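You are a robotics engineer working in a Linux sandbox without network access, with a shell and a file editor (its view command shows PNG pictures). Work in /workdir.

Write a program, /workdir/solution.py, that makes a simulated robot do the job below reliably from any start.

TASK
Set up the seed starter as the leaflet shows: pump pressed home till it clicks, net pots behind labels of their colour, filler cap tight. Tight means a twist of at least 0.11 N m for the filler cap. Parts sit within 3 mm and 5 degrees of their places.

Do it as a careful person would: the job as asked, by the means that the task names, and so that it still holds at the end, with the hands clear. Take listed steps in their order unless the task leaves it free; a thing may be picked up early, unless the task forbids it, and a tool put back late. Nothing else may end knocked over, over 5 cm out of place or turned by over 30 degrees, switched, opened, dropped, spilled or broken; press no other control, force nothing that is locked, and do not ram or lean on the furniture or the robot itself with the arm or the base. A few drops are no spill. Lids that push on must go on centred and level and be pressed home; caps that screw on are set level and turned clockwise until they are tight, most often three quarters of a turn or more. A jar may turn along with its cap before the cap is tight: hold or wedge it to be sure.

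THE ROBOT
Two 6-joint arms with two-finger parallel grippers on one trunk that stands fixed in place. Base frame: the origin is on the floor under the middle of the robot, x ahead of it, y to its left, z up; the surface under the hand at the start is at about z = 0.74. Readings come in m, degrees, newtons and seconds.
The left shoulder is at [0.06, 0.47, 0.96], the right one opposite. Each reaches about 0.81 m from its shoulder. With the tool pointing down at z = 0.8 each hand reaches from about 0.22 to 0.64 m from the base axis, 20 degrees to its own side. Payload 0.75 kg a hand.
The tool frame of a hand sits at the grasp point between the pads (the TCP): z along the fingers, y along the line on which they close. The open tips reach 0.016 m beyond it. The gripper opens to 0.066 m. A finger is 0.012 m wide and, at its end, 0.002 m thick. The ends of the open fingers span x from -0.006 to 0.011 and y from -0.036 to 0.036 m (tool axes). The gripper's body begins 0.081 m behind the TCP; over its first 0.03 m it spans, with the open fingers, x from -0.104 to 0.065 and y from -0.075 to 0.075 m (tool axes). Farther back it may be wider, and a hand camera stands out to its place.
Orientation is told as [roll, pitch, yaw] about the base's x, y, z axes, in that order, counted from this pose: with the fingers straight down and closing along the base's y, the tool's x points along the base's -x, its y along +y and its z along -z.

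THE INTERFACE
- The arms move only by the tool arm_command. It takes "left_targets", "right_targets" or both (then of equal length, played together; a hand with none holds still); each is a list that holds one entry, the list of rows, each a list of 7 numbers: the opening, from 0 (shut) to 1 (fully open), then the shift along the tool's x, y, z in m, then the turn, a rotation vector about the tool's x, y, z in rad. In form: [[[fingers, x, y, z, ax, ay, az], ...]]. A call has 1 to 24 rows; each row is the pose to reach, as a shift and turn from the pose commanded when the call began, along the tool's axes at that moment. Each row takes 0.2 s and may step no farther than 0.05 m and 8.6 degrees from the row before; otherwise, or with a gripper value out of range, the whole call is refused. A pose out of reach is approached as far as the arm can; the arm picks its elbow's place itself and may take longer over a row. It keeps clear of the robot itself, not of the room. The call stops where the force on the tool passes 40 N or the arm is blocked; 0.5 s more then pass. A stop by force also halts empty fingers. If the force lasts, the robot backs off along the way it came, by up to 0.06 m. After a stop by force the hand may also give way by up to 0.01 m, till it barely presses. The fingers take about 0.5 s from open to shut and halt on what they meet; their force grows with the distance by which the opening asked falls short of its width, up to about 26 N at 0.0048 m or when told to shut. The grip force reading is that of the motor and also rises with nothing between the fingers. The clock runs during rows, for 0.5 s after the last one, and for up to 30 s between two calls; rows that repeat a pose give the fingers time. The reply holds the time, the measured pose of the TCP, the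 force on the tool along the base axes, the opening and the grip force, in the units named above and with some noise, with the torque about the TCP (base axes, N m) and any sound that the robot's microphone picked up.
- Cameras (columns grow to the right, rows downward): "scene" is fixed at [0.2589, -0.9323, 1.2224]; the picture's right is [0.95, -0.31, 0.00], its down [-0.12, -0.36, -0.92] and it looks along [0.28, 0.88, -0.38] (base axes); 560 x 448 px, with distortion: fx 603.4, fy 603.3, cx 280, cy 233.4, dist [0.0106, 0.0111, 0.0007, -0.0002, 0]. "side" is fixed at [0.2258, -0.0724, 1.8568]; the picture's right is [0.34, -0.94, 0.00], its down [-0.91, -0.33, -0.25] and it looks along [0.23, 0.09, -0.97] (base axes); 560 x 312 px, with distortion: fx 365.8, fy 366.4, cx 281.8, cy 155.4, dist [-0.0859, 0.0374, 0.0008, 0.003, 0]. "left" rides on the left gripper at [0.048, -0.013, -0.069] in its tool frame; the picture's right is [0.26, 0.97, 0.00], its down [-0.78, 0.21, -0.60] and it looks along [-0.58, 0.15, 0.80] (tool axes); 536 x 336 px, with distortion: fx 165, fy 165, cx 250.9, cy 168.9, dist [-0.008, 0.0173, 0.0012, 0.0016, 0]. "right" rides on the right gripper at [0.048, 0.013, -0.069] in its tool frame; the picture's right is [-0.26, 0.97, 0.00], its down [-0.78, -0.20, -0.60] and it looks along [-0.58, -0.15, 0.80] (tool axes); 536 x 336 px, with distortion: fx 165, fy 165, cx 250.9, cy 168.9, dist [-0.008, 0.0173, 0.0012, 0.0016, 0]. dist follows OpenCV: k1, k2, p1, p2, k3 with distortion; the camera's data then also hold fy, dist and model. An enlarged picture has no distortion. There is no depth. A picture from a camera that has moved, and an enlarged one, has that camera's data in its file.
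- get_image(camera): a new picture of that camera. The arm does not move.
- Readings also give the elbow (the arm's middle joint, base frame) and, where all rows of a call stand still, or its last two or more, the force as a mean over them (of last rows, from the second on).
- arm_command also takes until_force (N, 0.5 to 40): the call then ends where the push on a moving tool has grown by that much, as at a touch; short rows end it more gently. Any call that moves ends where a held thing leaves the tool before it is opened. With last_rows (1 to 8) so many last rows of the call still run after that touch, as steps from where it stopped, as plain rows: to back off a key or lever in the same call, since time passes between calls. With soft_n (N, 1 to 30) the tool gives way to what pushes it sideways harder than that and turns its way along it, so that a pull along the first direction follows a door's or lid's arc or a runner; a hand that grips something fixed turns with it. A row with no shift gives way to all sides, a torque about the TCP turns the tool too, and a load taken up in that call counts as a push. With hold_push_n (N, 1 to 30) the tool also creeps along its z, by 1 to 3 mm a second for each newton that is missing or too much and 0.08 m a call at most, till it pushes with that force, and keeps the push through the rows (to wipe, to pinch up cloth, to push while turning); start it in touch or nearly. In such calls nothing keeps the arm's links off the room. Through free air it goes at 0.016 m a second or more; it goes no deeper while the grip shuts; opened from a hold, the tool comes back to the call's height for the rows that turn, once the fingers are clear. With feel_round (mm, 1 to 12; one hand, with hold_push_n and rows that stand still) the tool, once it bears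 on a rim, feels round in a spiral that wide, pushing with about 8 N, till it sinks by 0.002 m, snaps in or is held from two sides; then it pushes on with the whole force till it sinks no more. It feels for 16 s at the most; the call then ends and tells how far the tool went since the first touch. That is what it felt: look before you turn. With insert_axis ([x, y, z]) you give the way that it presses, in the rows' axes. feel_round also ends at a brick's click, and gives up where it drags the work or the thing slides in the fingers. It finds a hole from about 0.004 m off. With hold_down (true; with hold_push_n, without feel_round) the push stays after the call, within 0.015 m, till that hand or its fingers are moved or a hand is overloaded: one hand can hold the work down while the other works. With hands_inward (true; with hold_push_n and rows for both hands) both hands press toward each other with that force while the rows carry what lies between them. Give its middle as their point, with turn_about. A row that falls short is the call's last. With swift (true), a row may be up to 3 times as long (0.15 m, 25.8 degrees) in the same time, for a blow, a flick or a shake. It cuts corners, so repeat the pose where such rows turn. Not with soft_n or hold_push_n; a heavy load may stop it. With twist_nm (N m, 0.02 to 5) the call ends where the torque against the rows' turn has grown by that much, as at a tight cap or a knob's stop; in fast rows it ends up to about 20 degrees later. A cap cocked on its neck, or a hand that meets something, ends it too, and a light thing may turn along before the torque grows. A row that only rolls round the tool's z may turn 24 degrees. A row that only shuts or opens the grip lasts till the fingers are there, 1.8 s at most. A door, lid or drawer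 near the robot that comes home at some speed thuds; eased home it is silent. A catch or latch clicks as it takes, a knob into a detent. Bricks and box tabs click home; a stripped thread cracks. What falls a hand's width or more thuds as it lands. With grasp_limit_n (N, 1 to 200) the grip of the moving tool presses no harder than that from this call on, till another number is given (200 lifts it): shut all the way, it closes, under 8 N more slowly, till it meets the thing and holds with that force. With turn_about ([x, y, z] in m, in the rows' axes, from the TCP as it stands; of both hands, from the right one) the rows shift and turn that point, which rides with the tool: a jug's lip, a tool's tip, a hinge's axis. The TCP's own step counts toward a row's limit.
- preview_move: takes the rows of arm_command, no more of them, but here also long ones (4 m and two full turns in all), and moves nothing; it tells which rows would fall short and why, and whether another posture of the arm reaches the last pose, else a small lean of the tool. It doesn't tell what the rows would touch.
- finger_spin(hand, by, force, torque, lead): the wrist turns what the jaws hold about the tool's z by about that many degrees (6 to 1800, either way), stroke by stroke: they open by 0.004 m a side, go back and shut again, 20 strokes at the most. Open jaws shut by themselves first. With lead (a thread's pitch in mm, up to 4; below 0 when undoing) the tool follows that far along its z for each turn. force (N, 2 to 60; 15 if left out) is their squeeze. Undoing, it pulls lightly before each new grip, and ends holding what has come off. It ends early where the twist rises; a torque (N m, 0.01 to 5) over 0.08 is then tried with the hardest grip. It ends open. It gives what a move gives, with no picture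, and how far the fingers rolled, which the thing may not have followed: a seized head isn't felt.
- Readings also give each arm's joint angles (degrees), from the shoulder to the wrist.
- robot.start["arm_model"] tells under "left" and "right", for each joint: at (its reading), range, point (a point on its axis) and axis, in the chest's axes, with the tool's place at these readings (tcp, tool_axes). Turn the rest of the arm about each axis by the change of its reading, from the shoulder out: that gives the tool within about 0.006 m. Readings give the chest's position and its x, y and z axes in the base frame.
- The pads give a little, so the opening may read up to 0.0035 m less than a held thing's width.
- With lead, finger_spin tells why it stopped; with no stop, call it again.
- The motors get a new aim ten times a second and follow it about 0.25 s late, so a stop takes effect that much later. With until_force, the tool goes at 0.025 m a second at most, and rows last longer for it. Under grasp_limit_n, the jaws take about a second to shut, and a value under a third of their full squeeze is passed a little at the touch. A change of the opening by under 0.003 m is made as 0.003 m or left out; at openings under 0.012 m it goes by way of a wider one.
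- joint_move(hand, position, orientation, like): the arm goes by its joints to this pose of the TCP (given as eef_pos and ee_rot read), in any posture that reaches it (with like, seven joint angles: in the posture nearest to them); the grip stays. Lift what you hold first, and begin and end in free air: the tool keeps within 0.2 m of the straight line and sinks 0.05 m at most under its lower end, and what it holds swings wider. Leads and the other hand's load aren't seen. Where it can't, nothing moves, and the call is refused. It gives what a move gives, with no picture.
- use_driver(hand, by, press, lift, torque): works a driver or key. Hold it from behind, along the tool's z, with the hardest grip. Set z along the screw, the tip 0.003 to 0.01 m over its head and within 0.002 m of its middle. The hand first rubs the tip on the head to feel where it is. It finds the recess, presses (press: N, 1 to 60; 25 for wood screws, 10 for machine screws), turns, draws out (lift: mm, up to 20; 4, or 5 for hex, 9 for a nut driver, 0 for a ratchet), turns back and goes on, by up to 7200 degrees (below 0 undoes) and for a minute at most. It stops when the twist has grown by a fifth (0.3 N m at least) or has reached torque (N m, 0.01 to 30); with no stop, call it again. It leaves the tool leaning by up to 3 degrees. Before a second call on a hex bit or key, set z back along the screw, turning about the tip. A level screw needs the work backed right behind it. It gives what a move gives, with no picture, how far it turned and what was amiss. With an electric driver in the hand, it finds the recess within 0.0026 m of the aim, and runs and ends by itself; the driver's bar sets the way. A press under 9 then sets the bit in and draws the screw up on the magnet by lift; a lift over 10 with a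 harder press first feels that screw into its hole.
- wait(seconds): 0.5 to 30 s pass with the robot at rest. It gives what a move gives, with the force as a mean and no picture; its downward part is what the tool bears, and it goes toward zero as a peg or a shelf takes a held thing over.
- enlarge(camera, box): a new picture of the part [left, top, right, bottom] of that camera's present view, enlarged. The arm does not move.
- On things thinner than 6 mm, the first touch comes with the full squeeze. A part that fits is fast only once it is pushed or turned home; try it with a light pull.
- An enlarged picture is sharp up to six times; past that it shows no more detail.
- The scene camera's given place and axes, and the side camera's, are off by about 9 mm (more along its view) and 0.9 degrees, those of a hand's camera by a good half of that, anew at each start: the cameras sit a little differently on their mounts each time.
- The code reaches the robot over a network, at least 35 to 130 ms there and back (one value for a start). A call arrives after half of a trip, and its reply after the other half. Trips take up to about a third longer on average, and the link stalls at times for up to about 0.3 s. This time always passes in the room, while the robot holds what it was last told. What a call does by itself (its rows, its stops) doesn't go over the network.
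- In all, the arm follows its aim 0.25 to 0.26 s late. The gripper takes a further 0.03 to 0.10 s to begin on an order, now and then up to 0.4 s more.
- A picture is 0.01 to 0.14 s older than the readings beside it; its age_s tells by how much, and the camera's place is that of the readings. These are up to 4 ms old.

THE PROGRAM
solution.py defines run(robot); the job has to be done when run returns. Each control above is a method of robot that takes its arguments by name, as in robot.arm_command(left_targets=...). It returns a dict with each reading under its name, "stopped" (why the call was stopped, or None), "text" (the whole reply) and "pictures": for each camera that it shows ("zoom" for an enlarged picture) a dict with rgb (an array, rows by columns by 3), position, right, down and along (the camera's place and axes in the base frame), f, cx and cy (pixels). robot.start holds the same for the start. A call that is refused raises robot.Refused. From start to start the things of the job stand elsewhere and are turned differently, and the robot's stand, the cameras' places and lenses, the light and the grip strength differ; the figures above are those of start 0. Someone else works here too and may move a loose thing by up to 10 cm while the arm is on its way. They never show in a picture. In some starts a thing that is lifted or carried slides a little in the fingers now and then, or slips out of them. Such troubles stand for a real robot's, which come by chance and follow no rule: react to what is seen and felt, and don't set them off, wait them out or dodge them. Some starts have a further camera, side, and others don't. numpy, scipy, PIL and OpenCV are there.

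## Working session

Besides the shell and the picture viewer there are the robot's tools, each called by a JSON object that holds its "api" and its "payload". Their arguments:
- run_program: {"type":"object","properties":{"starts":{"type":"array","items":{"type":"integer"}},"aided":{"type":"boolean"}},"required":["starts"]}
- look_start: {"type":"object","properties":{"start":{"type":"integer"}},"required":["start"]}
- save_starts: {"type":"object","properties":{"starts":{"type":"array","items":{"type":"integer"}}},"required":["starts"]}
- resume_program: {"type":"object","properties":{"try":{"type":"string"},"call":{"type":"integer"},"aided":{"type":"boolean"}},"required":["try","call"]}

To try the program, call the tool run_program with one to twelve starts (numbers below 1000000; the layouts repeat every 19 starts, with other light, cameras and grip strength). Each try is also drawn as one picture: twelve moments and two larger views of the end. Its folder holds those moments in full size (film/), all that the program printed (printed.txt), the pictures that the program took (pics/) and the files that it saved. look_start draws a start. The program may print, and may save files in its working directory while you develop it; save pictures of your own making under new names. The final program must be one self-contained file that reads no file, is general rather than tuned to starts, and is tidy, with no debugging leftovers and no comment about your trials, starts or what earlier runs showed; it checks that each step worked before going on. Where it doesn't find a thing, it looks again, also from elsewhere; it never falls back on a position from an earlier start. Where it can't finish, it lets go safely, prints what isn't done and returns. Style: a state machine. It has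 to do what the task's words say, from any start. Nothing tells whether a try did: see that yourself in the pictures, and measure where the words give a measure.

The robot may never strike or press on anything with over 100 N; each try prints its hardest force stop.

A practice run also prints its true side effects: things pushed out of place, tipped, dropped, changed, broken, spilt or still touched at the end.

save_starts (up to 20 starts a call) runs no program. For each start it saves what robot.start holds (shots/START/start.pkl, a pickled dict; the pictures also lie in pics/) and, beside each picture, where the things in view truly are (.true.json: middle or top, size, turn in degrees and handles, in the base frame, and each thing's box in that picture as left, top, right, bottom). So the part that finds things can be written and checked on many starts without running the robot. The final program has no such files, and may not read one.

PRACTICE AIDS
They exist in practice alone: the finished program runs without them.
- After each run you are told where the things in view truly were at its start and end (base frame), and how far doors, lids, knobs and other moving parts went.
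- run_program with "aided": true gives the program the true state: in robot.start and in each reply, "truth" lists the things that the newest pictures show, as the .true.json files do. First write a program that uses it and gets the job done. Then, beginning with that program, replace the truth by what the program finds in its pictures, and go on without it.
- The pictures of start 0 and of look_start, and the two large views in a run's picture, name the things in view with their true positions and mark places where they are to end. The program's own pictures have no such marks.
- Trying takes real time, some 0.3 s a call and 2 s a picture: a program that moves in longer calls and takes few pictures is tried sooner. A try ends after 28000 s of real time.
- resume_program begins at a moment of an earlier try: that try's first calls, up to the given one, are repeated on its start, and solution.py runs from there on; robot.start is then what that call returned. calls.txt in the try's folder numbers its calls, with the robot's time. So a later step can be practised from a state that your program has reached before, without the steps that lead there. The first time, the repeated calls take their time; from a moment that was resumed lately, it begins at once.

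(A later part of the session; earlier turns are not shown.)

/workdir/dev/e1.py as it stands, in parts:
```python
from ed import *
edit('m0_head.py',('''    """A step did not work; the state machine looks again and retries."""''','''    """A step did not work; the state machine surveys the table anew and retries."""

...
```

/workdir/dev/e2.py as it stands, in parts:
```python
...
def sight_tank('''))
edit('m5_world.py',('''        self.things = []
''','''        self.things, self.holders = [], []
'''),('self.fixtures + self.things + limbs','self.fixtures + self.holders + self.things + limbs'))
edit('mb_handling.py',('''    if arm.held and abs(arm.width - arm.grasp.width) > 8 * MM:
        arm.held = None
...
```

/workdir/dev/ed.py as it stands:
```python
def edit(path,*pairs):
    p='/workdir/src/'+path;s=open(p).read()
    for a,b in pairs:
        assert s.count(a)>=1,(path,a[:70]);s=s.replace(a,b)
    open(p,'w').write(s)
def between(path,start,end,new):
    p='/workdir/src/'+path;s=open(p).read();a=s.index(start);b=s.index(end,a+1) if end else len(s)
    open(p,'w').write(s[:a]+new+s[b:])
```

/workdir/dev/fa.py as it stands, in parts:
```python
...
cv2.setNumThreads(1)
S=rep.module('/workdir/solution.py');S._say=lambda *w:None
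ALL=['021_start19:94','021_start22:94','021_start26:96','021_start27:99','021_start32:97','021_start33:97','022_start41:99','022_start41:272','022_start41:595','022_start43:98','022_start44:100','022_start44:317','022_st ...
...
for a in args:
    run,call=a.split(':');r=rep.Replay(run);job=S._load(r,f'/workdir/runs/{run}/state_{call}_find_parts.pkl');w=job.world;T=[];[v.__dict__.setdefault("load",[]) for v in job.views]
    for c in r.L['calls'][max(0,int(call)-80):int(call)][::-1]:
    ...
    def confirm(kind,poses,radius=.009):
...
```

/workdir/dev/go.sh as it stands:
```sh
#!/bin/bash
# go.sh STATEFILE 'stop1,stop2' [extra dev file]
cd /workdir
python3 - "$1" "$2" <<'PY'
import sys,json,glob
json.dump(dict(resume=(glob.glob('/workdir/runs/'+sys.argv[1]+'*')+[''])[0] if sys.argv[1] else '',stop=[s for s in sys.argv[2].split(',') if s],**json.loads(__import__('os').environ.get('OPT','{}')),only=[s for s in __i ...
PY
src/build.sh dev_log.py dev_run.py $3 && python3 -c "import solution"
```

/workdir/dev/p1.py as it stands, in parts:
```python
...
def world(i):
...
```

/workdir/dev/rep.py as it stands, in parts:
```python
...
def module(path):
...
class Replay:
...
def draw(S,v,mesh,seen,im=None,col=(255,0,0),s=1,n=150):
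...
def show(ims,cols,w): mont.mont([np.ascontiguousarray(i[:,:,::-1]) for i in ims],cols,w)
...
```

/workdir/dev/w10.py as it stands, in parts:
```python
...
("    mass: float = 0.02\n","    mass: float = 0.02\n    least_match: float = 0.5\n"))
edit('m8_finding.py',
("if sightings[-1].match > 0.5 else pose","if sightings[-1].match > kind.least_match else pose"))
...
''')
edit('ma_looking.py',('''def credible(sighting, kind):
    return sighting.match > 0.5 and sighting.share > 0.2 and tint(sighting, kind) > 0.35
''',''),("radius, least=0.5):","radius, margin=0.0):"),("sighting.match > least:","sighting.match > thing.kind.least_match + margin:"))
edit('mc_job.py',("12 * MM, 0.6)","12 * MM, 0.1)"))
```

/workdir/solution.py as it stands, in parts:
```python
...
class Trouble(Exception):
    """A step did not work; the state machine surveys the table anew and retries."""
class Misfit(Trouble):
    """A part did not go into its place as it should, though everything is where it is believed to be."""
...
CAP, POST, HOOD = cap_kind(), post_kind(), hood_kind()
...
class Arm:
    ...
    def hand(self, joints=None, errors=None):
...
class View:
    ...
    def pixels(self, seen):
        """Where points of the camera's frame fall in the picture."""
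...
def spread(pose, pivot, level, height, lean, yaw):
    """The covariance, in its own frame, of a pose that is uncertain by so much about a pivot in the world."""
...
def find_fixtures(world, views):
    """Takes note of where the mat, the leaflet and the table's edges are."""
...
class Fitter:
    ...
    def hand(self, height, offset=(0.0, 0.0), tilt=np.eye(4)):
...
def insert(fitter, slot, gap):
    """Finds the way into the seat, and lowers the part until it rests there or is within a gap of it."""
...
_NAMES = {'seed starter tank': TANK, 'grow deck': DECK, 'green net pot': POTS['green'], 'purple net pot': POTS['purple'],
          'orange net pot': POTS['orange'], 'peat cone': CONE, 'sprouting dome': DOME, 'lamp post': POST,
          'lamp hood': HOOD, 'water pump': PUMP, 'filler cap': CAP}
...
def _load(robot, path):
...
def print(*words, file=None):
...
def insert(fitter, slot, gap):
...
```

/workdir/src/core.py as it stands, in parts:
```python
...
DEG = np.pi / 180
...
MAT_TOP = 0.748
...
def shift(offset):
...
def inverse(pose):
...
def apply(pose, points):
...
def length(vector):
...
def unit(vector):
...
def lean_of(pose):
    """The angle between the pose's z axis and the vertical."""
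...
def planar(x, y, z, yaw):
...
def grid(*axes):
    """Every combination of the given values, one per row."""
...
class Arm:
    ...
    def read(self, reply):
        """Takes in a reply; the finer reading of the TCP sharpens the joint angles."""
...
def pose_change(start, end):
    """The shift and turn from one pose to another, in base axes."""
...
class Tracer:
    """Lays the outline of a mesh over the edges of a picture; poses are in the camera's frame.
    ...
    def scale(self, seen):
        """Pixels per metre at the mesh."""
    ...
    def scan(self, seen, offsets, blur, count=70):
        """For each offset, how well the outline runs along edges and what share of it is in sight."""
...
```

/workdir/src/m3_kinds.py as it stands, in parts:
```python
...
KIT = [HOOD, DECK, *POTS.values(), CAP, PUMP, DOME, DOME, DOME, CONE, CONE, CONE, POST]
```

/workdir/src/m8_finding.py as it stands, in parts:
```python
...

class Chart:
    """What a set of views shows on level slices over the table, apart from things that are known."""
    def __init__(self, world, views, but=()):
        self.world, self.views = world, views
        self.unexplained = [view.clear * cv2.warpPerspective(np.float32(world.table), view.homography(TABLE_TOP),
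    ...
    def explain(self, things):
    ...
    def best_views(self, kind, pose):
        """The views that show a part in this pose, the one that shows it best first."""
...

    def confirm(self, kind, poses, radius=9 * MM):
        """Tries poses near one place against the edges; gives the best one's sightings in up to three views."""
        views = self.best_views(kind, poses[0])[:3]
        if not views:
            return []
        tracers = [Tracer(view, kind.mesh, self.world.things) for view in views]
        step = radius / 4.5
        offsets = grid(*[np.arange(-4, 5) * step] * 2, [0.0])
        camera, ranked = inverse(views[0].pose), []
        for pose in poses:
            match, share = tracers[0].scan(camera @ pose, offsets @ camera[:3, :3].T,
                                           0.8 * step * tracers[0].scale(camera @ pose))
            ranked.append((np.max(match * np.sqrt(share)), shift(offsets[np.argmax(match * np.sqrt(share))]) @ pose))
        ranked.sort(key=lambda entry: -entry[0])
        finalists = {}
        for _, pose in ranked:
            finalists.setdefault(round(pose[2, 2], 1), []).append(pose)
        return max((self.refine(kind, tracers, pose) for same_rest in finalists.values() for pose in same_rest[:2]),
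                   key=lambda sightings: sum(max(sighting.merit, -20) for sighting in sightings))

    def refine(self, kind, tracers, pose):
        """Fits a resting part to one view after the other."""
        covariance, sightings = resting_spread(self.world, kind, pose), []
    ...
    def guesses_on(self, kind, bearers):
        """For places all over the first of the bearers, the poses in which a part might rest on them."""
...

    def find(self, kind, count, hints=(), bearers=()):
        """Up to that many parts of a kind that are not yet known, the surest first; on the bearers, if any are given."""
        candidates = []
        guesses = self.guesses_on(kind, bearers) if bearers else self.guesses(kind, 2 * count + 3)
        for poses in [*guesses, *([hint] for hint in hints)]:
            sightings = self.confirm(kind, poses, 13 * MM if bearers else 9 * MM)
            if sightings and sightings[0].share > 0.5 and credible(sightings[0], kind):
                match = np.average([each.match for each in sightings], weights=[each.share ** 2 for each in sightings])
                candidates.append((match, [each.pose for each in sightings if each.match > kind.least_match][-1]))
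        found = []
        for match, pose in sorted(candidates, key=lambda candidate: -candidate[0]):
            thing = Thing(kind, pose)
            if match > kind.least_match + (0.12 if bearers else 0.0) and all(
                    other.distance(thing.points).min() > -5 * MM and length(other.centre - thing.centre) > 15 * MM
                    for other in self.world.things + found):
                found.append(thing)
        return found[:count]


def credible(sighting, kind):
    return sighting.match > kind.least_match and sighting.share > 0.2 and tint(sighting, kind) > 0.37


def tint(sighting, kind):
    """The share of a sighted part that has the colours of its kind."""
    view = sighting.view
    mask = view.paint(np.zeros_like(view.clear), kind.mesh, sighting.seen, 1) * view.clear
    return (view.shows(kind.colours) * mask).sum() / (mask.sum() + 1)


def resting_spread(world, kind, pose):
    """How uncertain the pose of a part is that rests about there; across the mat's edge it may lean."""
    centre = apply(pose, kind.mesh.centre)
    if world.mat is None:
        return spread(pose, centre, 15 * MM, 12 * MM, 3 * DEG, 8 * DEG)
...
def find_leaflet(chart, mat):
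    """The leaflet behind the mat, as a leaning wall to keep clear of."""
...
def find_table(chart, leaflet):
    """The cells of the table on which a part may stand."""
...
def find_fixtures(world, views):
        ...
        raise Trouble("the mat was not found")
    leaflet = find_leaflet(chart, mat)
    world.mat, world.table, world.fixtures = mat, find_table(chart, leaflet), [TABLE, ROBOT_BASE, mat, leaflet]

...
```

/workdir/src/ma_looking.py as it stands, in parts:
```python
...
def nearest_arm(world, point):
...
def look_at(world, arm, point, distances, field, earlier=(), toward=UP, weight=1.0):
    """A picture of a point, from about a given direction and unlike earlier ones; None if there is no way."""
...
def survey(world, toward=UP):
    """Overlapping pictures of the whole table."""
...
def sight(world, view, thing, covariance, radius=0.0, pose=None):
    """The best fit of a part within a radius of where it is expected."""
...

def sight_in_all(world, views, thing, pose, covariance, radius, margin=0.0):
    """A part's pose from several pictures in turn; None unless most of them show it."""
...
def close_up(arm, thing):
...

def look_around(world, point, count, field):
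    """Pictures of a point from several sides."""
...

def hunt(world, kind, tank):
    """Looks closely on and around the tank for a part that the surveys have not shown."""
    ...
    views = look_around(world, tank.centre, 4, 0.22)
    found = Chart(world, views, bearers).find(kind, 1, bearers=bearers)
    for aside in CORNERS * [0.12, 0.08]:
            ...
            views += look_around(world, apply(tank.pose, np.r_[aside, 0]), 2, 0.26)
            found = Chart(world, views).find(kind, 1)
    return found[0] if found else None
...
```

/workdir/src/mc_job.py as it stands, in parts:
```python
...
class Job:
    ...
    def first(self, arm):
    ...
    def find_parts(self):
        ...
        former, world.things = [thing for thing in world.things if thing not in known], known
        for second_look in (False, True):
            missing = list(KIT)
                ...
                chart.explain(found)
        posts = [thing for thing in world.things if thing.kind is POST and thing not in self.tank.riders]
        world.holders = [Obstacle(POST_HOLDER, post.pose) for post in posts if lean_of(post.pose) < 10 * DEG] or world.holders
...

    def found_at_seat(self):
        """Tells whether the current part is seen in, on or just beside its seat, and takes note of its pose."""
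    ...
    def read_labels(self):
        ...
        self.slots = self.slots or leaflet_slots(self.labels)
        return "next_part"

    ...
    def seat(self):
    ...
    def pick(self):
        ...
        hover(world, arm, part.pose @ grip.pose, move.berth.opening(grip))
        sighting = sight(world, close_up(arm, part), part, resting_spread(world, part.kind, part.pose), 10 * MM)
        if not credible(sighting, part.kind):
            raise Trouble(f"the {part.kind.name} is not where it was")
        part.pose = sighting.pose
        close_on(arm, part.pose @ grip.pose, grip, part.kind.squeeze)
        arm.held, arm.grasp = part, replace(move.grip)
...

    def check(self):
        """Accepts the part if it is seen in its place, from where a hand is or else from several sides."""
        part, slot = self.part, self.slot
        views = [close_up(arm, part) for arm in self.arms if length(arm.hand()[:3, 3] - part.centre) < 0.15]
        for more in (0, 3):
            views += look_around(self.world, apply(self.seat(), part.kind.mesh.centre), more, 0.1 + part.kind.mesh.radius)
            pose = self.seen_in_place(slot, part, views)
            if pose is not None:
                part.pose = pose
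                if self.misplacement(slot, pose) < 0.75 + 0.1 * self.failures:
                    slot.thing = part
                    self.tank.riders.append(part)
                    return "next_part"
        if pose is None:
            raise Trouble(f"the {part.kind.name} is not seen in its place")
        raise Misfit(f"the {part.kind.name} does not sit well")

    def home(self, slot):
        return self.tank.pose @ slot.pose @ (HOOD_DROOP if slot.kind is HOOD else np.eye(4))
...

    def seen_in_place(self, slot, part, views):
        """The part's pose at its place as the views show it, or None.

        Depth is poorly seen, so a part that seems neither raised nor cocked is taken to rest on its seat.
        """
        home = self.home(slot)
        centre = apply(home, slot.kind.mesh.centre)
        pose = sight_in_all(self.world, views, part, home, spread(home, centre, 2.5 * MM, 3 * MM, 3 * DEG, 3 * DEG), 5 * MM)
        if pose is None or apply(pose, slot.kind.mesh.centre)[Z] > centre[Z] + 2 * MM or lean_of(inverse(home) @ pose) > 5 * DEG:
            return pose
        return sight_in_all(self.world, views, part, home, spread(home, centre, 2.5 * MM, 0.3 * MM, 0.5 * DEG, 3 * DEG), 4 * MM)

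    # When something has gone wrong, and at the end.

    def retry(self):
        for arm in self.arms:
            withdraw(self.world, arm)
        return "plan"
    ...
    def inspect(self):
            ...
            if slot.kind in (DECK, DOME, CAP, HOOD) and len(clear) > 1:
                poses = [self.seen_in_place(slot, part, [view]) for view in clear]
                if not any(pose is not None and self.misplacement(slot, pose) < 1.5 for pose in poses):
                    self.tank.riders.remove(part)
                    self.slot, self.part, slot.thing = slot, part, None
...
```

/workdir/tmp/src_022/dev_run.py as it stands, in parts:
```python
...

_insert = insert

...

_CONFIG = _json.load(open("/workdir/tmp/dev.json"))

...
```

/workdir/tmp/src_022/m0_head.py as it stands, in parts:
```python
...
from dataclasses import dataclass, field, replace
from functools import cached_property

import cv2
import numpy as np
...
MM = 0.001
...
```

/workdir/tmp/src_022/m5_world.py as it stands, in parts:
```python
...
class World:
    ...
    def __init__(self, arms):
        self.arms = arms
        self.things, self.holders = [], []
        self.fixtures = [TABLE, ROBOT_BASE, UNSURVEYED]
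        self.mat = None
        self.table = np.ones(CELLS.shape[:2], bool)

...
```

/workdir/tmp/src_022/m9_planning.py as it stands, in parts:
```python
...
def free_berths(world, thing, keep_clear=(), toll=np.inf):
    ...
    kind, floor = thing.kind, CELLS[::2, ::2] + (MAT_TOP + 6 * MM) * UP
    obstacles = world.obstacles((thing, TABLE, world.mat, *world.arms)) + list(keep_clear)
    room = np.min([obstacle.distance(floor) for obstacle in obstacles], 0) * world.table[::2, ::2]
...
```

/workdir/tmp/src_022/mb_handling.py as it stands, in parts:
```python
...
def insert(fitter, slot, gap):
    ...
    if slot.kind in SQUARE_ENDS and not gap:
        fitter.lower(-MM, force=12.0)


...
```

View /workdir/tmp/x.png

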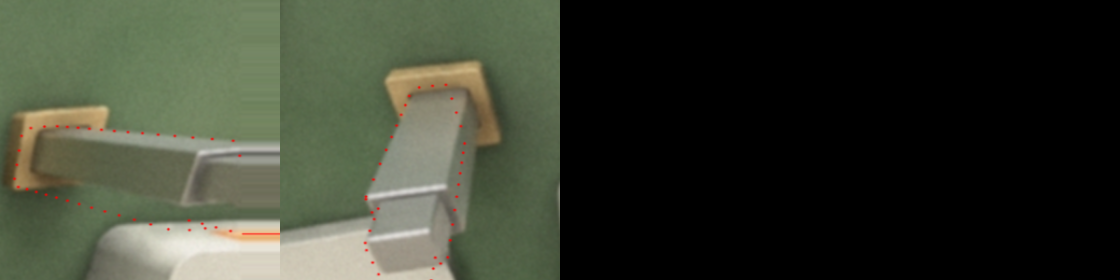

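```bash
cd /workdir/dev; cat > w12.py <<'E'
from ed import *
between('m8_finding.py','    def confirm(self, kind, poses','    def refine(','''    def confirm(self, kind, poses, radius=9 * MM):
        """Tries poses near one place against the edges; gives the best one's sightings in up to three views."""
        tracers = [Tracer(view, kind.mesh, self.world.things) for view in self.best_views(kind, poses[0])[:3]]
        if not tracers:
            return []
        step = radius / 4.5
        offsets = grid(*[np.arange(-4, 5) * step] * 2, [0.0])
        scores = np.zeros((len(poses), len(offsets)))
        for tracer in tracers[:2]:
            camera = inverse(tracer.view.pose)
            blur = 0.8 * step * tracer.scale(camera @ poses[0])
            scores += [np.prod(tracer.scan(camera @ pose, offsets @ camera[:3, :3].T, blur), 0) for pose in poses]
        finalists = []
        for index in np.argsort(-scores.max(1)):
            pose = shift(offsets[scores[index].argmax()]) @ poses[index]
            turns = [length(pose_change(other, pose)[3:]) for other in finalists if abs(other[Z, Z] - pose[Z, Z]) < 0.15]
            if len(turns) < 3 and min(turns, default=np.pi) > 5 * MM / kind.mesh.radius * len(turns):
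                finalists.append(pose)
        return max((self.refine(kind, tracers, pose) for pose in finalists),
                   key=lambda sightings: sum(max(sighting.merit, -20) for sighting in sightings))

''')
between('m8_finding.py','    def find(self, kind, count','def credible(','''    def find(self, kind, count, hints=(), bearers=()):
        """Up to that many parts of a kind that are not yet known, the surest first; on the bearers, if any are given.

        Places that might hold one, but do not show it well enough, are added to the chart's doubts.
        """
        candidates, sure = [], []
        guesses = self.guesses_on(kind, bearers) if bearers else self.guesses(kind, 3 * count + 11)
        for poses in chain(([hint] for hint in hints), guesses):
            if len(sure) >= count:
                break
            if any(other.distance(apply(poses[0], kind.mesh.centre)[None])[0] < 10 * MM for other in sure):
                continue
            sightings = self.confirm(kind, poses, 13 * MM if bearers else 9 * MM)
            if sightings and sightings[0].share > 0.4 and tint(sightings[0], kind) > LEAST_TINT:
                match = np.average([each.match for each in sightings], weights=[each.share ** 2 for each in sightings])
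                shown = sightings[:1] + [each for each in sightings if each.match > kind.least_match]
                candidates.append((min(match, sightings[0].match + 0.1), Thing(kind, shown[-1].pose)))
                sure = self.apart(candidates, kind.least_match + 0.25)
        found = self.apart(candidates, kind.least_match + (0.12 if bearers else 0.03))[:count]
        self.doubts += self.apart(candidates, 0.25)[len(found):count + 1] if len(found) < count else []
        return found

    def apart(self, candidates, least):
        """The things that match better than `least`, the best first, without those that run into others."""
        kept = []
        for match, thing in sorted(candidates, key=lambda candidate: -candidate[0]):
            if match > least and all(other.distance(thing.points).min() > -5 * MM
                                     and length(other.centre - thing.centre) > 15 * MM
                                     for other in self.world.things + kept):
                kept.append(thing)
        return kept


''')
edit('m8_finding.py',("tint(sighting, kind) > 0.37","tint(sighting, kind) > LEAST_TINT"),
("class Chart:","LEAST_TINT = 0.37\n\n\nclass Chart:"),("self.world, self.views = world, views","self.world, self.views, self.doubts = world, views, []"))
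edit('m0_head.py',("from functools import cached_property\n","from functools import cached_property\nfrom itertools import chain\n"))
edit('m5_world.py',("self.things, self.holders = [], []","self.things, self.holders, self.doubts = [], [], []"))
edit('m9_planning.py',("*world.arms)) + list(keep_clear)","*world.arms)) + world.doubts + list(keep_clear)"))
between('mc_job.py','        for second_look in (False, True):','        posts = [thing','''        world.fixtures.append(UNSURVEYED)
        for effort in range(4):
            if self.missing() and effort == 2:
                self.views += survey(world, unit(UP - [0.5, 0, 0]))
            for doubt in world.doubts[:5] if effort % 2 else []:
                self.views += look_around(world, doubt.centre, 2, 0.12 + doubt.kind.mesh.radius, 0.1)
            self.find_missing(former + world.doubts * bool(effort))
        world.fixtures.remove(UNSURVEYED)
''')
edit('mc_job.py',("    def found_at_seat(self):",'''    def missing(self):
        kinds = list(KIT)
        for thing in self.world.others(self.tank):
            kinds.remove(thing.kind)
        return kinds

    def find_missing(self, hints):
        chart, missing = Chart(self.world, self.views), self.missing()
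        for kind in dict.fromkeys(missing):
            found = chart.find(kind, missing.count(kind), [thing.pose for thing in hints if thing.kind is kind])
            self.world.things += found
            chart.explain(found)
        self.world.doubts = chart.doubts

    def found_at_seat(self):'''))
between('ma_looking.py','def look_around(','def hunt(','''def look_around(world, point, count, field, farther=0.0):
    """Pictures of a point from several sides."""
    views, distances = [], np.array([0.9 * field + 0.06, 1.1 * field + 0.08]) + farther
    for _ in range(count):
        view = look_at(world, nearest_arm(world, point), point, distances, field, views, weight=3.0)
        views += [view] if view else []
    return views


''')
E
python3 w12.py; cd ..; dev/go.sh '' ''; cd dev; (./L fa.py 0 > ../tmp/o1 2>&1 &); ./L fa.py 1; sleep 15; cat ../tmp/o1
```

```text
{"resume": "", "stop": [], "only": []}
021_start22:94 7s
021_start27:99 7s
021_start33:97 8s
022_start41:272 11s MISS deck[[0.01, 0.36, 0.38], [0.06, 0.22, 0.23], [0.06, 0.21, 0.22], [0.13, 0.14, 0.15]] MISS cone[[0.0, 0.81, 0.81], [0.0, 0.84, 0.84]]
022_start43:98 8s
022_start44:317 7s
022_start50:98 9s
022_start51:416 6s MISS pot[]
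022_start54:327 8s
hood pos [0.89 0.89 0.92] neg []
deck pos [0.36 0.72 0.88] neg [0.14 0.21 0.22]
pot pos [0.79 0.83 0.9 ] neg []
cap pos [0.81 0.88 0.92] neg []
pump pos [0.7  0.7  0.73] neg []
dome pos [0.78 0.86 0.9 ] neg []
cone pos [0.7  0.75 0.84] neg []
post pos [0.69 0.7  0.78] neg [0.35 0.36 0.36]
021_start19:94 7s
021_start26:96 7s
021_start32:97 11s
022_start41:99 9s
022_start41:595 14s MISS deck[[0.0, 0.22, 0.22], [0.06, 0.19, 0.22], [0.06, 0.23, 0.21], [0.77, 0.13, 0.14]] MISS cone[[0.0, 0.75, 0.8], [0.02, 0.39, 0.51], [0.0, 0.79, 0.83], [0.0, 0.75, 0.8]]
022_start44:100 7s
022_start48:98 6s
022_start51:103 9s
022_start54:99 8s
022_start55:94 6s
hood pos [0.9  0.91 0.93] neg []
deck pos [0.22 0.8  0.92] neg [0.13 0.19 0.23]
pot pos [0.84 0.86 0.9 ] neg []
cap pos [0.79 0.82 0.91] neg []
pump pos [0.65 0.69 0.73] neg []
dome pos [0.79 0.83 0.88] neg []
cone pos [0.56 0.74 0.83] neg []
post pos [0.66 0.71 0.77] neg [0.43 0.54 0.66]
```

```bash
cd /workdir/dev; cat > w11.py <<'E'
import rep,sys,numpy as np,cv2
sys.path.insert(0,'/workdir/tmp');from tr import truth
S=rep.module('/workdir/solution.py');S._say=lambda *w:None;ims=[]
for a in ['021_start32:97','022_start41:99','022_start51:103','022_start54:99','021_start19:94']:
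    run,call=a.split(':');r=rep.Replay(run);job=S._load(r,f'/workdir/runs/{run}/state_{call}_find_parts.pkl');w=job.world;[v.__dict__.setdefault("load",[]) for v in job.views]
    w.things=[job.tank];S.find_fixtures(w,job.views);ch=S.Chart(w,job.views);missing=S.KIT
    for kind in list(dict.fromkeys(missing))[:-1]:
        found=ch.find(kind,missing.count(kind));w.things+=found;ch.explain(found)
    for poses in ch.guesses(S.POST,14):
        s=ch.confirm(S.POST,poses)
        if s and s[0].match>.5 and S.tint(s[0],S.POST)>.37 and s[0].share>.4:
            c=S.apply(s[0].pose,S.POST.mesh.centre)
            print(a,(c*1e3).round(),len(poses),[np.round([x.match,x.share,S.tint(x,S.POST),x.pose[2,2]],2).tolist() for x in s])
            x=s[0];v=x.view;u=v.pixels(S.apply(S.inverse(v.pose),c))*1.5;ims.append(cv2.getRectSubPix(rep.draw(S,v,S.POST.mesh,x.seen,s=1.5),(300,300),(float(u[0]),float(u[1]))))
rep.show(ims[:12],4,280)
E
./L w11.py
```

```text
021_start32:97 [ 531. -220.  819.] 21 [[0.56, 0.72, 0.82, 1.0], [0.71, 1.0, 0.96, 1.0]]
021_start32:97 [ 807. -267.  751.] 68 [[0.54, 0.97, 0.55, 0.0]]
022_start41:99 [ 525. -220.  819.] 35 [[0.86, 1.0, 0.97, 1.0], [0.68, 0.64, 0.64, 1.0], [0.68, 0.57, 0.88, 1.0]]
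022_start41:99 [801. 184. 751.] 68 [[0.51, 0.97, 0.94, 0.0]]
022_start41:99 [553. -88. 759.] 23 [[0.78, 0.44, 0.87, -0.0], [0.73, 0.2, 0.87, 0.01]]
022_start51:103 [ 531. -219.  819.] 17 [[0.82, 1.0, 0.96, 1.0], [0.69, 0.74, 0.92, 1.0], [0.6, 0.67, 0.86, 1.0]]
022_start51:103 [ 622. -323.  759.] 36 [[0.66, 0.54, 1.0, -0.0]]
022_start51:103 [ 537. -226.  819.] 59 [[0.54, 0.71, 0.83, 1.0], [0.37, 0.84, 0.72, 1.0], [0.3, 1.0, 0.99, 1.0]]
022_start54:99 [ 530. -118.  819.] 28 [[0.83, 1.0, 0.94, 1.0], [0.77, 0.52, 0.91, 1.0], [0.4, 0.36, 0.75, 1.0]]
022_start54:99 [724. -81. 757.] 34 [[0.56, 0.63, 0.92, 0.05]]
021_start19:94 [ 527. -220.  819.] 17 [[0.88, 1.0, 0.97, 1.0], [0.68, 0.86, 0.9, 1.0], [0.51, 0.37, 0.71, 1.0]]
021_start19:94 [464. -69. 759.] 64 [[0.75, 0.55, 0.98, -0.0], [0.41, 0.99, 0.98, 0.01], [0.65, 0.49, 0.97, -0.01]]
```

View /workdir/tmp/x.png

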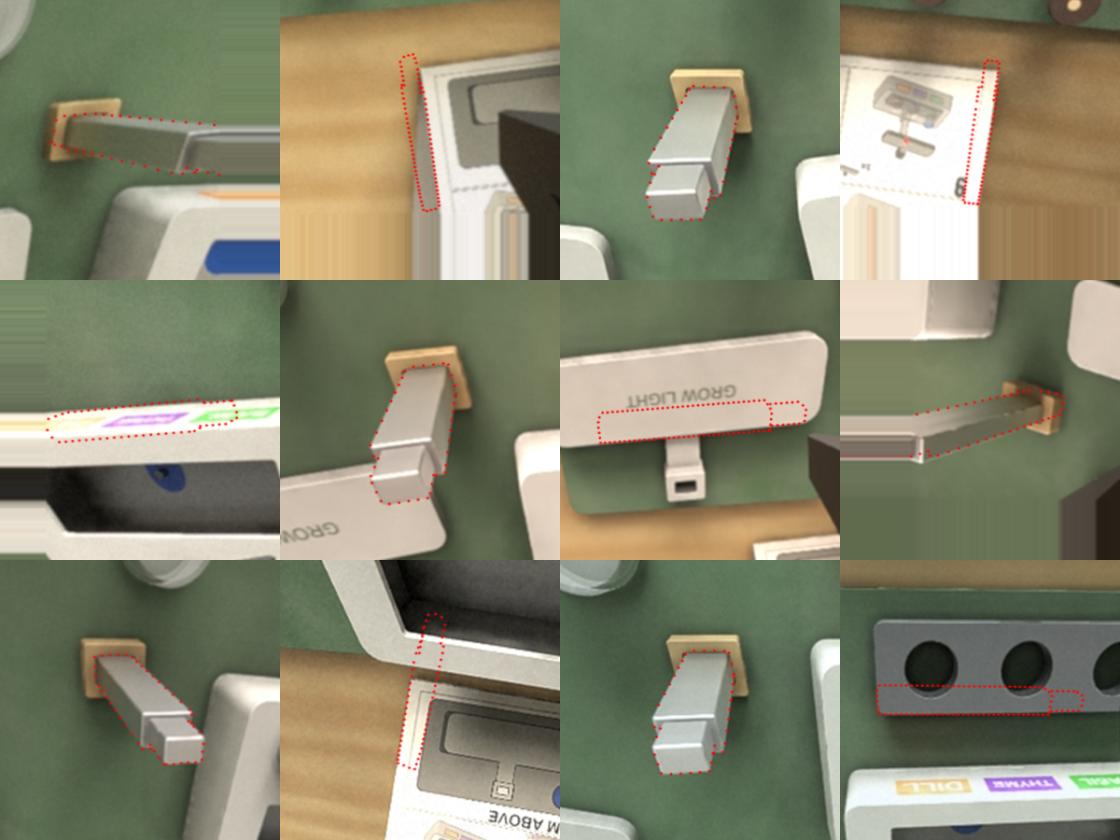

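```bash
cd /workdir/dev; cat > w13.py <<'E'
from ed import *
edit('m8_finding.py',
("def find(self, kind, count, hints=(), bearers=()):","def find(self, kind, count, margin, hints=(), bearers=()):"),
("Places that might hold one, but do not show it well enough, are added to the chart's doubts.","A part has to match by a margin better than its kind must; what matches less is added to the chart's doubts."),
("sightings[0].share > 0.4 and tint","sightings[0].share > 0.35 and tint"),
("                candidates.append((min(match, sightings[0].match + 0.1), Thing(kind, shown[-1].pose)))\n",
 "                match = min(match, sightings[0].match + 0.1) * min(1, sightings[0].share + 0.35)\n                candidates.append((match, Thing(kind, shown[-1].pose)))\n"),
("kind.least_match + (0.12 if bearers else 0.03))","kind.least_match + margin)"),
("        kept = []\n        for match, thing in sorted","        kept = []\n        for match, thing in sorted"),
('''            if match > least and all(other.distance(thing.points).min() > -5 * MM
                                     and length(other.centre - thing.centre) > 15 * MM
                                     for other in self.world.things + kept):
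''','''            others = self.world.things + kept
            if (match > least and all(length(other.centre - thing.centre) > 15 * MM for other in others)
                    and all(other.distance(thing.points).min() > -5 * MM for other in others + [self.world.leaflet])):
'''),
("    leaflet = find_leaflet(chart, mat)\n    world.mat, world.table, world.fixtures = mat, find_table(chart, leaflet), [TABLE, ROBOT_BASE, mat, leaflet]",
 "    world.mat, world.leaflet = mat, find_leaflet(chart, mat)\n    world.table, world.fixtures = find_table(chart, world.leaflet), [TABLE, ROBOT_BASE, mat, world.leaflet]"))
edit('m5_world.py',("        self.mat = None\n","        self.mat = self.leaflet = None\n"))
edit('ma_looking.py',(".find(kind, 1, bearers=bearers)",".find(kind, 1, 0.12, bearers=bearers)"),("Chart(world, views).find(kind, 1)","Chart(world, views).find(kind, 1, 0.03)"),
("def sight_in_all(",'''def sight_resting(world, view, thing):
    """The best fit of a loose part near where it is believed to be; one that lies may have tipped to another rest."""
    kind, heading = thing.kind, np.arctan2(thing.pose[Y, Z], thing.pose[X, Z])
    tipped = [world.settled(kind, planar(*thing.centre[:2], MAT_TOP, heading) @ rest) for rest in kind.rests
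              if 6 * DEG < abs(lean_of(rest) - lean_of(thing.pose)) < 25 * DEG and 0 < lean_of(rest) < np.pi]
    return max((sight(world, view, thing, resting_spread(world, kind, pose), 10 * MM, pose)
                for pose in [thing.pose, *tipped]), key=lambda sighting: sighting.merit)


def sight_in_all('''))
edit('mc_job.py',
("self.find_missing(former + world.doubts * bool(effort))","self.find_missing(former + world.doubts * bool(effort), 0.03 if effort % 2 else 0.18)"),
("def find_missing(self, hints):","def find_missing(self, hints, margin):"),
("missing.count(kind), [thing.pose for thing in hints","missing.count(kind), margin, [thing.pose for thing in hints"),
("sight(world, close_up(arm, part), part, resting_spread(world, part.kind, part.pose), 10 * MM)","sight_resting(world, close_up(arm, part), part)"),
("        part.pose = sighting.pose\n        close_on(","        tipped = abs(lean_of(sighting.pose) - lean_of(part.pose)) > 10 * DEG\n        part.pose = sighting.pose\n        if tipped:\n            return \"plan\"\n        close_on("))
edit('mb_handling.py',("        fitter.lower(-MM, force=12.0)\n","        for force in (12.0, 22.0, 32.0):\n            fitter.lower(-MM, force=force)\n"))
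s=open('/workdir/src/dev_run.py').read();a=s.index('_insert = insert');b=s.index('_CONFIG = ');open('/workdir/src/dev_run.py','w').write(s[:a]+s[b:])
E
python3 w13.py; cd ..; dev/go.sh '' ''; cd dev; sed -i 's/found=ch.find(kind,missing.count(kind));/found=ch.find(kind,missing.count(kind),.18);/' fa.py;  (./L fa.py 0 > ../tmp/o1 2>&1 &); ./L fa.py 1 | grep -v pos; sleep 15; grep -v " pos" ../tmp/o1; grep -h -B3 -A1 "lower to -1.0 32" ../runs/022_start{43,48,50}/trace.txt | grep "lower to -1.0" | cut -c1-100 | head -27
```

```text
{"resume": "", "stop": [], "only": []}
021_start22:94 7s
021_start27:99 7s
021_start33:97 7s
022_start41:272 10s MISS deck[[0.01, 0.36, 0.38], [0.06, 0.22, 0.23], [0.06, 0.21, 0.22], [0.13, 0.14, 0.15]] MISS cone[[0.0, 0.81, 0.81], [0.0, 0.84, 0.84]]
022_start43:98 8s
022_start44:317 7s
022_start50:98 9s
022_start51:416 6s MISS pot[]
022_start54:327 8s
021_start19:94 7s
021_start26:96 7s
022_start41:99 8s MISS cone[[0.0, 0.56, 0.54], [0.0, 0.76, 0.8], [0.0, 0.79, 0.76], [0.01, 0.43, 0.42]]
022_start41:595 13s MISS deck[[0.0, 0.22, 0.22], [0.06, 0.19, 0.22], [0.06, 0.23, 0.21], [0.77, 0.13, 0.14]] MISS cone[[0.0, 0.75, 0.8], [0.02, 0.39, 0.51], [0.0, 0.79, 0.83], [0.0, 0.75, 0.8]]
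022_start44:100 7s
022_start48:98 6s
022_start51:103 10s
022_start54:99 8s MISS cone[[0.0, 0.65, 0.71], [0.0, 0.81, 0.83], [0.0, 0.65, 0.65], [0.0, 0.65, 0.71]]
022_start55:94 7s
     lower to -1.0 2.0 -> [-0.5 -0.6  0.3] [-3.1, 3.6, 0.5]  
     lower to -1.0 22.0 -> [ 0.7 -0.7 -0.4] [-0.5, -0.9, 15.4]  
     lower to -1.0 32.0 -> [ 0.6 -0.8 -0.5] [-1.4, 1.6, 23.1]  
     lower to -1.0 12.0 -> [-0.1  0.8  0. ] [-0.6, -0.4, 9.1]  
     lower to -1.0 22.0 -> [ 0.   0.7 -0. ] [1.4, 0.6, 16.4]  
     lower to -1.0 32.0 -> [-1.   0.9 -0.3] [2.6, 3.2, 24.3]  
     lower to -1.0 12.0 -> [ 0.2 -0.4  0.1] [-1.6, -2.4, 2.9]  
     lower to -1.0 22.0 -> [ 0.  -0.2 -0.1] [-1.0, -1.2, 13.8]  
     lower to -1.0 32.0 -> [ 0.  -0.2 -0.1] [1.8, 2.3, 23.0]  
     lower to -1.0 12.0 -> [-0.2 -0.1  0.1] [0.0, 1.1, 9.4]  
     lower to -1.0 22.0 -> [-0.1  0.  -0.3] [-1.5, 4.5, 15.9]  
     lower to -1.0 32.0 -> [-0.  -0.2 -0.3] [1.4, -3.0, 18.0]  
     lower to -1.0 12.0 -> [-0.8 -0.2 -0.8] [1.9, 2.5, 7.7]  
     lower to -1.0 22.0 -> [-0.7 -0.3 -0.8] [1.7, 2.7, 11.0]  
     lower to -1.0 32.0 -> [-0.6 -0.2 -0.9] [3.3, 5.1, 18.2]  
     lower to -1.0 12.0 -> [ 0.5  0.4 -0.4] [1.4, 2.7, 6.1]  
     lower to -1.0 22.0 -> [ 0.9  0.3 -0.7] [1.5, 2.4, 15.7]  
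     lower to -1.0 32.0 -> [ 0.1  0.7 -0.8] [1.5, 1.1, 23.3]  
     lower to -1.0 2.0 -> [ 0.4  0.7 -0. ] [-2.4, 3.1, 3.4]  
     lower to -1.0 22.0 -> [ 0.1  0.8 -0.1] [0.4, -0.7, 16.8]  
     lower to -1.0 32.0 -> [ 0.2  0.8 -0.1] [0.4, -0.5, 26.1]  
     lower to -1.0 12.0 -> [-1.5  0.3 -1.3] [0.9, 0.9, 4.9]  
     lower to -1.0 22.0 -> [-1.4  0.2 -1.7] [2.1, 5.6, 8.8]  
     lower to -1.0 32.0 -> [-0.8 -0.3 -2.5] [3.1, 6.9, 13.2]  
     lower to -1.0 12.0 -> [ 0.1 -0.1  0. ] [-0.5, 0.0, 8.2]  
     lower to -1.0 22.0 -> [-0.1  0.  -0.1] [1.6, 1.7, 15.9]  
     lower to -1.0 32.0 -> [ 0.7 -0.6 -0.3] [-0.1, 0.7, 21.3]  
```

```bash
cd /workdir/runs; grep -B16 -A22 -m1 "does not sit well" 022_start48/trace.txt | cut -c1-135; echo; grep -B17 -A8 -m1 "does not sit well" 022_start51/trace.txt | cut -c1-135
```

```text
#466 t735 plan peat cone 
#466 t735 carry peat cone left lean 46 w26 cost 7.2
     sight #470 peat cone m0.84 s0.76 t0.63 [ 0.2 -0.8  2. ] [-2.1 -0.7  0.1]
     grasp True [-1.6  0.2 -1.2] [-1.2 -1.5  1.1] w 25.6
#470 t745 fit peat cone 
     sight #471 tank m0.87 s0.14 t0.72 [-0.2 -1.   0.3] [-0.1  0.   0. ]
     sight #471 tank m0.86 s0.12 t0.72 [-0.2 -0.4  0.2] [-0.1  0.  -0. ]
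     lower to 34.0  -> [-0.8 -1.4 33.3] [0.9, -0.3, 1.6]  
     lower to 14.0  -> [ 0.3 -1.4 13.7] [0.7, -1.2, 0.4]  
#483 t758 secure peat cone 
#486 t762 check peat cone 
     sight #488 peat cone m0.82 s0.44 t0.28 [-0.1  0.   0.4] [ 0.1 -0.1 -0.9]
     sight #500 peat cone m0.82 s0.44 t0.28 [-0.1  0.   0.4] [ 0.1 -0.1 -0.9]
     sight #500 peat cone m0.84 s1.00 t0.81 [0.2 1.8 6.7] [ 3.9  0.8 -1. ]
     sight #500 peat cone m0.85 s1.00 t0.83 [-0.3  0.9 -1.8] [ 2.8 -0.2 -0.6]
     sight #500 peat cone m0.87 s0.86 t0.81 [-0.1  0.4 -0.3] [0.6 1.4 0.2]
  TROUBLE check: the peat cone does not sit well
Traceback (most recent call last):
  File "solution.py", line 1941, in step
    self.state = getattr(self, self.state)()
                 ~~~~~~~~~~~~~~~~~~~~~~~~~^^
  File "solution.py", line 2264, in check
    raise Misfit(f"the {part.kind.name} does not sit well")
<run_path>.Misfit: the peat cone does not sit well

     TRUE peat cone [ 63.6 -22.1  68. ] yaw 4 tilt 0 | believed [ 60.7 -22.1  72.4]
#500 t786 retry peat cone 
#500 t786 plan peat cone 
#500 t786 pick peat cone right lean 2 w26 cost 8.3
     sight #503 peat cone m0.85 s0.91 t0.87 [ 0.  -1.1 -3.9] [-2.1 -0.4 -1.5]
     sight #511 peat cone m0.69 s0.52 t0.77 [-0.2  0.  -0.7] [ 1.1  0.4 -0.1]
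     grasp True [0.2 0.1 0.8] [-0.2 -1.1  0.1] w 25.6
#512 t806 plan peat cone 
#512 t806 carry peat cone right lean 10 w26 cost 4.7
     sight #516 peat cone m0.89 s0.74 t0.88 [-1.4  2.  -3.7] [7.1 3.8 0.1]
     grasp True [-0.5 -0.3  3.8] [-0.5  8.  -0.2] w 25.8
#516 t813 fit peat cone 
     sight #517 tank m0.90 s0.26 t0.74 [ 0.1 -0.5 -0.4] [-0.   0.1 -0.1]
     sight #517 tank m0.90 s0.26 t0.74 [ 0.1 -0.3 -0.2] [-0.  0. -0.]

#318 t503 fit purple net pot 
     sight #319 tank m0.90 s0.26 t0.74 [ 0.2 -0.1  0.1] [-0.1 -0.   0. ]
     sight #319 tank m0.90 s0.26 t0.74 [ 0.1 -0.1  0.1] [-0.  0.  0.]
     lower to 25.0  -> [ 0.1  0.7 24.8] [0.2, -0.7, 0.2]  
     lower to -0.5  -> [-0.1  0.7  0.1] [0.7, -1.4, 2.9]  
#324 t510 secure purple net pot 
#328 t515 check purple net pot 
     sight #330 purple net pot m0.94 s0.68 t1.00 [ 0.5 -0.5 -3.4] [ 0.1 -0.8 -0.3]
     sight #330 purple net pot m0.93 s0.66 t1.00 [ 0.2  0.1 -2.5] [ 0.7 -0.1 -0.1]
     sight #340 purple net pot m0.94 s0.68 t1.00 [ 0.5 -0.5 -3.4] [ 0.1 -0.8 -0.3]
     sight #340 purple net pot m0.94 s0.85 t1.00 [-0.1  0.6 -0.1] [ 0.2 -0.1 -0.1]
     sight #340 purple net pot m0.93 s0.79 t1.00 [-0.7  0.4 -0.1] [-0.2 -0.1 -0.3]
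     sight #340 purple net pot m0.90 s0.79 t1.00 [-0.4  0.1 -0. ] [-0.4  0.  -0.1]
     sight #340 purple net pot m0.93 s0.66 t1.00 [ 0.2  0.1 -2.5] [ 0.7 -0.1 -0.1]
     sight #340 purple net pot m0.94 s0.83 t1.00 [-0.   0.3 -0.6] [-0. -0.  0.]
     sight #340 purple net pot m0.94 s0.79 t1.00 [-0.6  0.3 -0.3] [-0.1 -0.1 -0.2]
     sight #340 purple net pot m0.88 s0.82 t1.00 [-0.3  0.2 -0.2] [-0.2 -0.  -0.1]
  TROUBLE check: the purple net pot does not sit well
Traceback (most recent call last):
  File "solution.py", line 1941, in step
    self.state = getattr(self, self.state)()
                 ~~~~~~~~~~~~~~~~~~~~~~~~~^^
  File "solution.py", line 2264, in check
    raise Misfit(f"the {part.kind.name} does not sit well")
<run_path>.Misfit: the purple net pot does not sit well
```

```bash
cd /workdir/dev; cat > w14.py <<'E'
from ed import *
between('mc_job.py','    def check(self):','    def home(self, slot):','''    def check(self):
        """Accepts the part if it is seen in its place, from where a hand is or else from several sides."""
        part, slot = self.part, self.slot
        views = [close_up(arm, part) for arm in self.arms if length(arm.hand()[:3, 3] - part.centre) < 0.15]
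        for more in (0, 3):
            views += look_around(self.world, apply(self.seat(), part.kind.mesh.centre), more, 0.1 + part.kind.mesh.radius)
            poses = self.seen_in_place(slot, part, views)
            if poses:
                part.pose = poses[(len(poses) - 1) // 2]
                if self.misplacement(slot, part.pose) < 0.75 + 0.1 * self.failures:
                    slot.thing = part
                    self.tank.riders.append(part)
                    return "next_part"
        if not poses:
            raise Trouble(f"the {part.kind.name} is not seen in its place")
        raise Misfit(f"the {part.kind.name} does not sit well")

''')
between('mc_job.py','    def seen_in_place(self','    # When something has gone wrong','''    def seen_in_place(self, slot, part, views):
        """The part's pose in each view that shows it about in its place, the least misplaced first.

        Depth is poorly seen, so a part that seems neither raised nor cocked is taken to rest on its seat.
        """
        home, poses = self.home(slot), []
        centre = apply(home, slot.kind.mesh.centre)
        for view in views:
            sighting = sight(self.world, view, part, spread(home, centre, 2.5 * MM, 3 * MM, 3 * DEG, 3 * DEG), 5 * MM, home)
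            rise = apply(sighting.pose, slot.kind.mesh.centre)[Z] - centre[Z]
            if rise < 2 * MM and lean_of(inverse(home) @ sighting.pose) < 4 * DEG:
                seated = spread(home, centre, 2.5 * MM, 0.1 * MM, 0.3 * DEG, 3 * DEG)
                sighting = sight(self.world, view, part, seated, 4 * MM, home)
            poses += [sighting.pose] if credible(sighting, slot.kind) else []
        return sorted(poses, key=lambda pose: self.misplacement(slot, pose))

''')
edit('mc_job.py',('''                poses = [self.seen_in_place(slot, part, [view]) for view in clear]
                if not any(pose is not None and self.misplacement(slot, pose) < 1.5 for pose in poses):
''','''                if not any(self.misplacement(slot, pose) < 1.5 for pose in self.seen_in_place(slot, part, clear)):
'''))
E
python3 w14.py; cd ..; dev/go.sh '' ''; cd dev; cat > ck.py <<'E'
"""ck.py RUN... : the check state's measures on logged pictures against the truth"""
import rep,sys,glob,os,numpy as np,cv2,collections
cv2.setNumThreads(1)
S=rep.module('/workdir/solution.py');S._say=lambda *w:None;D=collections.defaultdict(list)
for run in sys.argv[1:]:
    r=rep.Replay(run)
    for f in sorted(glob.glob(f'/workdir/runs/{run}/state_*_check.pkl'),key=os.path.getmtime):
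        job=S._load(r,f);job.world.__dict__.setdefault('doubts',[]);slot,part=job.slot,job.part;old=job.seen_in_place;got=[]
        def sip(*a):
            p=old(*a);got.append(p);return p
        job.seen_in_place=sip;n=r.count
        try: res=job.check()
        except Exception as e: res=repr(e)[:40]
        T=[t for c in r.L['calls'][:n+3] for t in c[2].get('truth') or []];tank=[t for t in T if 'tank' in t['name']]
        if not tank: continue
        tank=tank[-1];F=S.inverse(S.planar(*tank['centre'],tank['yaw']*S.DEG)@S.shift([0,0,-.043]));h=S.apply(S.inverse(job.tank.pose)@job.home(slot),slot.kind.mesh.centre)
        t=min([S.apply(F,np.array(t['centre']))-h for t in T[-16:] if S._NAMES.get(t['name']) is slot.kind]+[np.ones(3)],key=S.length)*1e3
        m=[job.misplacement(slot,p)*3 for p in got[-1]] if got else []
        D[slot.kind.name.split()[-1]].append((S.length(t[:2]),m[(len(m)-1)//2] if m else np.nan))
        if res!='next_part' or len(got)>1: print(run,n,slot.kind.name,res,'true',t.round(1),[np.round([job.misplacement(slot,p)*3 for p in g],1).tolist() for g in got])
for k,a in D.items(): a=np.array(a);print(k,len(a),'true',np.nanpercentile(a[:,0],[50,90,100]).round(1),'seen',np.nanpercentile(a[:,1],[50,90,100]).round(1))
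E
./L ck.py 022_start{41,43,48,50,51,54,55} 021_start26 021_start27
```

```text
{"resume": "", "stop": [], "only": []}
022_start43 436 peat cone next_part true [-0.1  0.9  0.2] [[], [1.1, 1.3, 1.5]]
022_start48 486 peat cone next_part true [-0.1 -0.1  0.2] [[], [0.1, 0.3, 2.2]]
022_start48 765 filler cap next_part true [-0.4 -0.5  0. ] [[], [0.1, 0.5, 0.5]]
022_start50 721 filler cap next_part true [-0.4 -0.1  0. ] [[], [0.3, 0.5, 0.6]]
022_start51 778 filler cap next_part true [1. 0. 0.] [[], [0.1, 0.2, 0.3]]
022_start54 804 filler cap next_part true [ 0.6 -0.5  0. ] [[], [0.3, 0.5, 0.6]]
022_start55 453 peat cone next_part true [0.7 2.1 0.2] [[], [0.7, 1.0, 1.0]]
022_start55 712 filler cap next_part true [-0.7 -0.5  0. ] [[], [0.1, 0.3, 0.3]]
021_start26 271 purple net pot AttributeError("'World' object has no at true [-1.2 -1.1  0. ] [[2.4]]
021_start26 671 filler cap AttributeError("'World' object has no at true [0.5 0.6 0. ] [[]]
021_start27 708 filler cap AttributeError("'World' object has no at true [-0.3  0.5  0. ] [[]]
pump 9 true [0.8 1.1 1.4] seen [0.3 0.4 0.4]
deck 8 true [1.  1.4 1.6] seen [0.8 1.2 1.2]
pot 25 true [1.  1.8 2.8] seen [0.8 1.9 2.6]
cone 25 true [1.  2.  2.3] seen [0.9 1.5 1.7]
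dome 24 true [1.1 1.8 2.2] seen [0.9 1.6 2. ]
cap 8 true [0.8 0.9 1. ] seen [0.4 0.5 0.5]
post 8 true [0.6 1.  1. ] seen [0.8 1.1 1.2]
hood 8 true [0.  0.8 1.1] seen [0.6 0.9 1.3]
```

```bash
cd /workdir/runs; grep -h "TRUE.*\(pot\|deck\)" 022_start{43,48,50,51,54,55}/trace.txt 021_start2[67]/trace.txt | sed 's/     TRUE//; s/net pot//; s/believed//' | cut -c1-90
```

```text
 grow deck [ -0. -21.  64.] yaw 1 tilt 0 |  [ -0.6 -21.6  64.5]
 green  [-63.4 -21.9  63. ] yaw 147 tilt 0 |  [-63.3 -22.5  62.9]
 purple  [ -0.4 -22.   63. ] yaw -163 tilt 0 |  [ -0.6 -22.5  62.9]
 orange  [ 63.6 -23.1  63. ] yaw -31 tilt 0 |  [ 63.5 -22.5  62.3]
 grow deck [  1.6 -22.   64. ] yaw -180 tilt 0 |  [  0.9 -21.9  64.6]
 green  [-62.4 -21.9  63. ] yaw 56 tilt 0 |  [-63.3 -21.3  62.3]
 purple  [  2.6 -21.   63. ] yaw -127 tilt 0 |  [  1.5 -21.1  63. ]
 orange  [ 65.7 -20.1  63. ] yaw -127 tilt 0 |  [ 65.1 -21.   62.8]
 grow deck [  0.8 -22.   64. ] yaw -180 tilt 0 |  [  0.1 -23.1  64.4]
 green  [-63.2 -23.2  63. ] yaw -70 tilt 0 |  [-64.2 -23.4  62.9]
 purple  [ -0.2 -22.   63. ] yaw -30 tilt 0 |  [ -0.7 -22.   62.9]
 orange  [ 64.8 -20.8  63. ] yaw -42 tilt 0 |  [ 63.8 -21.5  62.6]
 grow deck [ -0. -22.  64.] yaw -1 tilt 0 |  [  0.1 -22.2  64.5]
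 green  [-64. -22.  63.] yaw 109 tilt 0 |  [-63.2 -22.4  62.7]
 purple  [ -1. -22.  63.] yaw -11 tilt 0 |  [ -0.9 -22.8  59.3]
 purple  [ -1. -22.  63.] yaw -11 tilt 0 |  [ -0.6 -22.9  60.8]
 orange  [ 64. -23.  63.] yaw -30 tilt 0 |  [ 64.7 -22.2  62.7]
 grow deck [ -0.4 -21.   64. ] yaw 0 tilt 0 |  [ -0.5 -21.   64.6]
 green  [-64.4 -21.9  63. ] yaw 70 tilt 0 |  [-64.7 -21.9  62.9]
 purple  [  0.6 -21.   63. ] yaw 63 tilt 0 |  [  0.5 -21.9  62.5]
 orange  [ 63.6 -22.1  63. ] yaw 6 tilt 0 |  [ 63.2 -22.1  62.6]
 grow deck [ -0.6 -21.   64. ] yaw 1 tilt 0 |  [ -0.9 -21.2  64.2]
 green  [-65.6 -22.1  63. ] yaw -163 tilt 0 |  [-65.7 -22.7  62.4]
 purple  [ -0.6 -22.   63. ] yaw 138 tilt 0 |  [ -0.3 -22.   62.4]
 orange  [ 63.4 -20.9  63. ] yaw 149 tilt 0 |  [ 62.8 -21.8  62.7]
 grow deck [ -0.9 -21.1  64. ] yaw -180 tilt 0 |  [  0.6 -21.9  62.1]
 green  [-63.6 -21.4  63. ] yaw -167 tilt 0 |  [-63.1 -22.1  63.1]
 purple  [ -1.2 -23.1  63. ] yaw 90 tilt 0 |  [ -0.4 -24.2  63.2]
 orange  [ 62.4 -22.9  63. ] yaw -73 tilt 0 |  [ 62.8 -22.6  62.5]
 grow deck [ -0.4 -22.   64. ] yaw -180 tilt 0 |  [ -0.9 -22.3  63.1]
 green  [-64.4 -22.9  63. ] yaw 98 tilt 0 |  [-64.6 -22.4  62.6]
 purple  [ -0.4 -22.   63. ] yaw -112 tilt 0 |  [ -0.3 -22.3  60.7]
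 orange  [ 63.6 -21.1  63. ] yaw 53 tilt 0 |  [ 64.3 -21.3  62.6]
```

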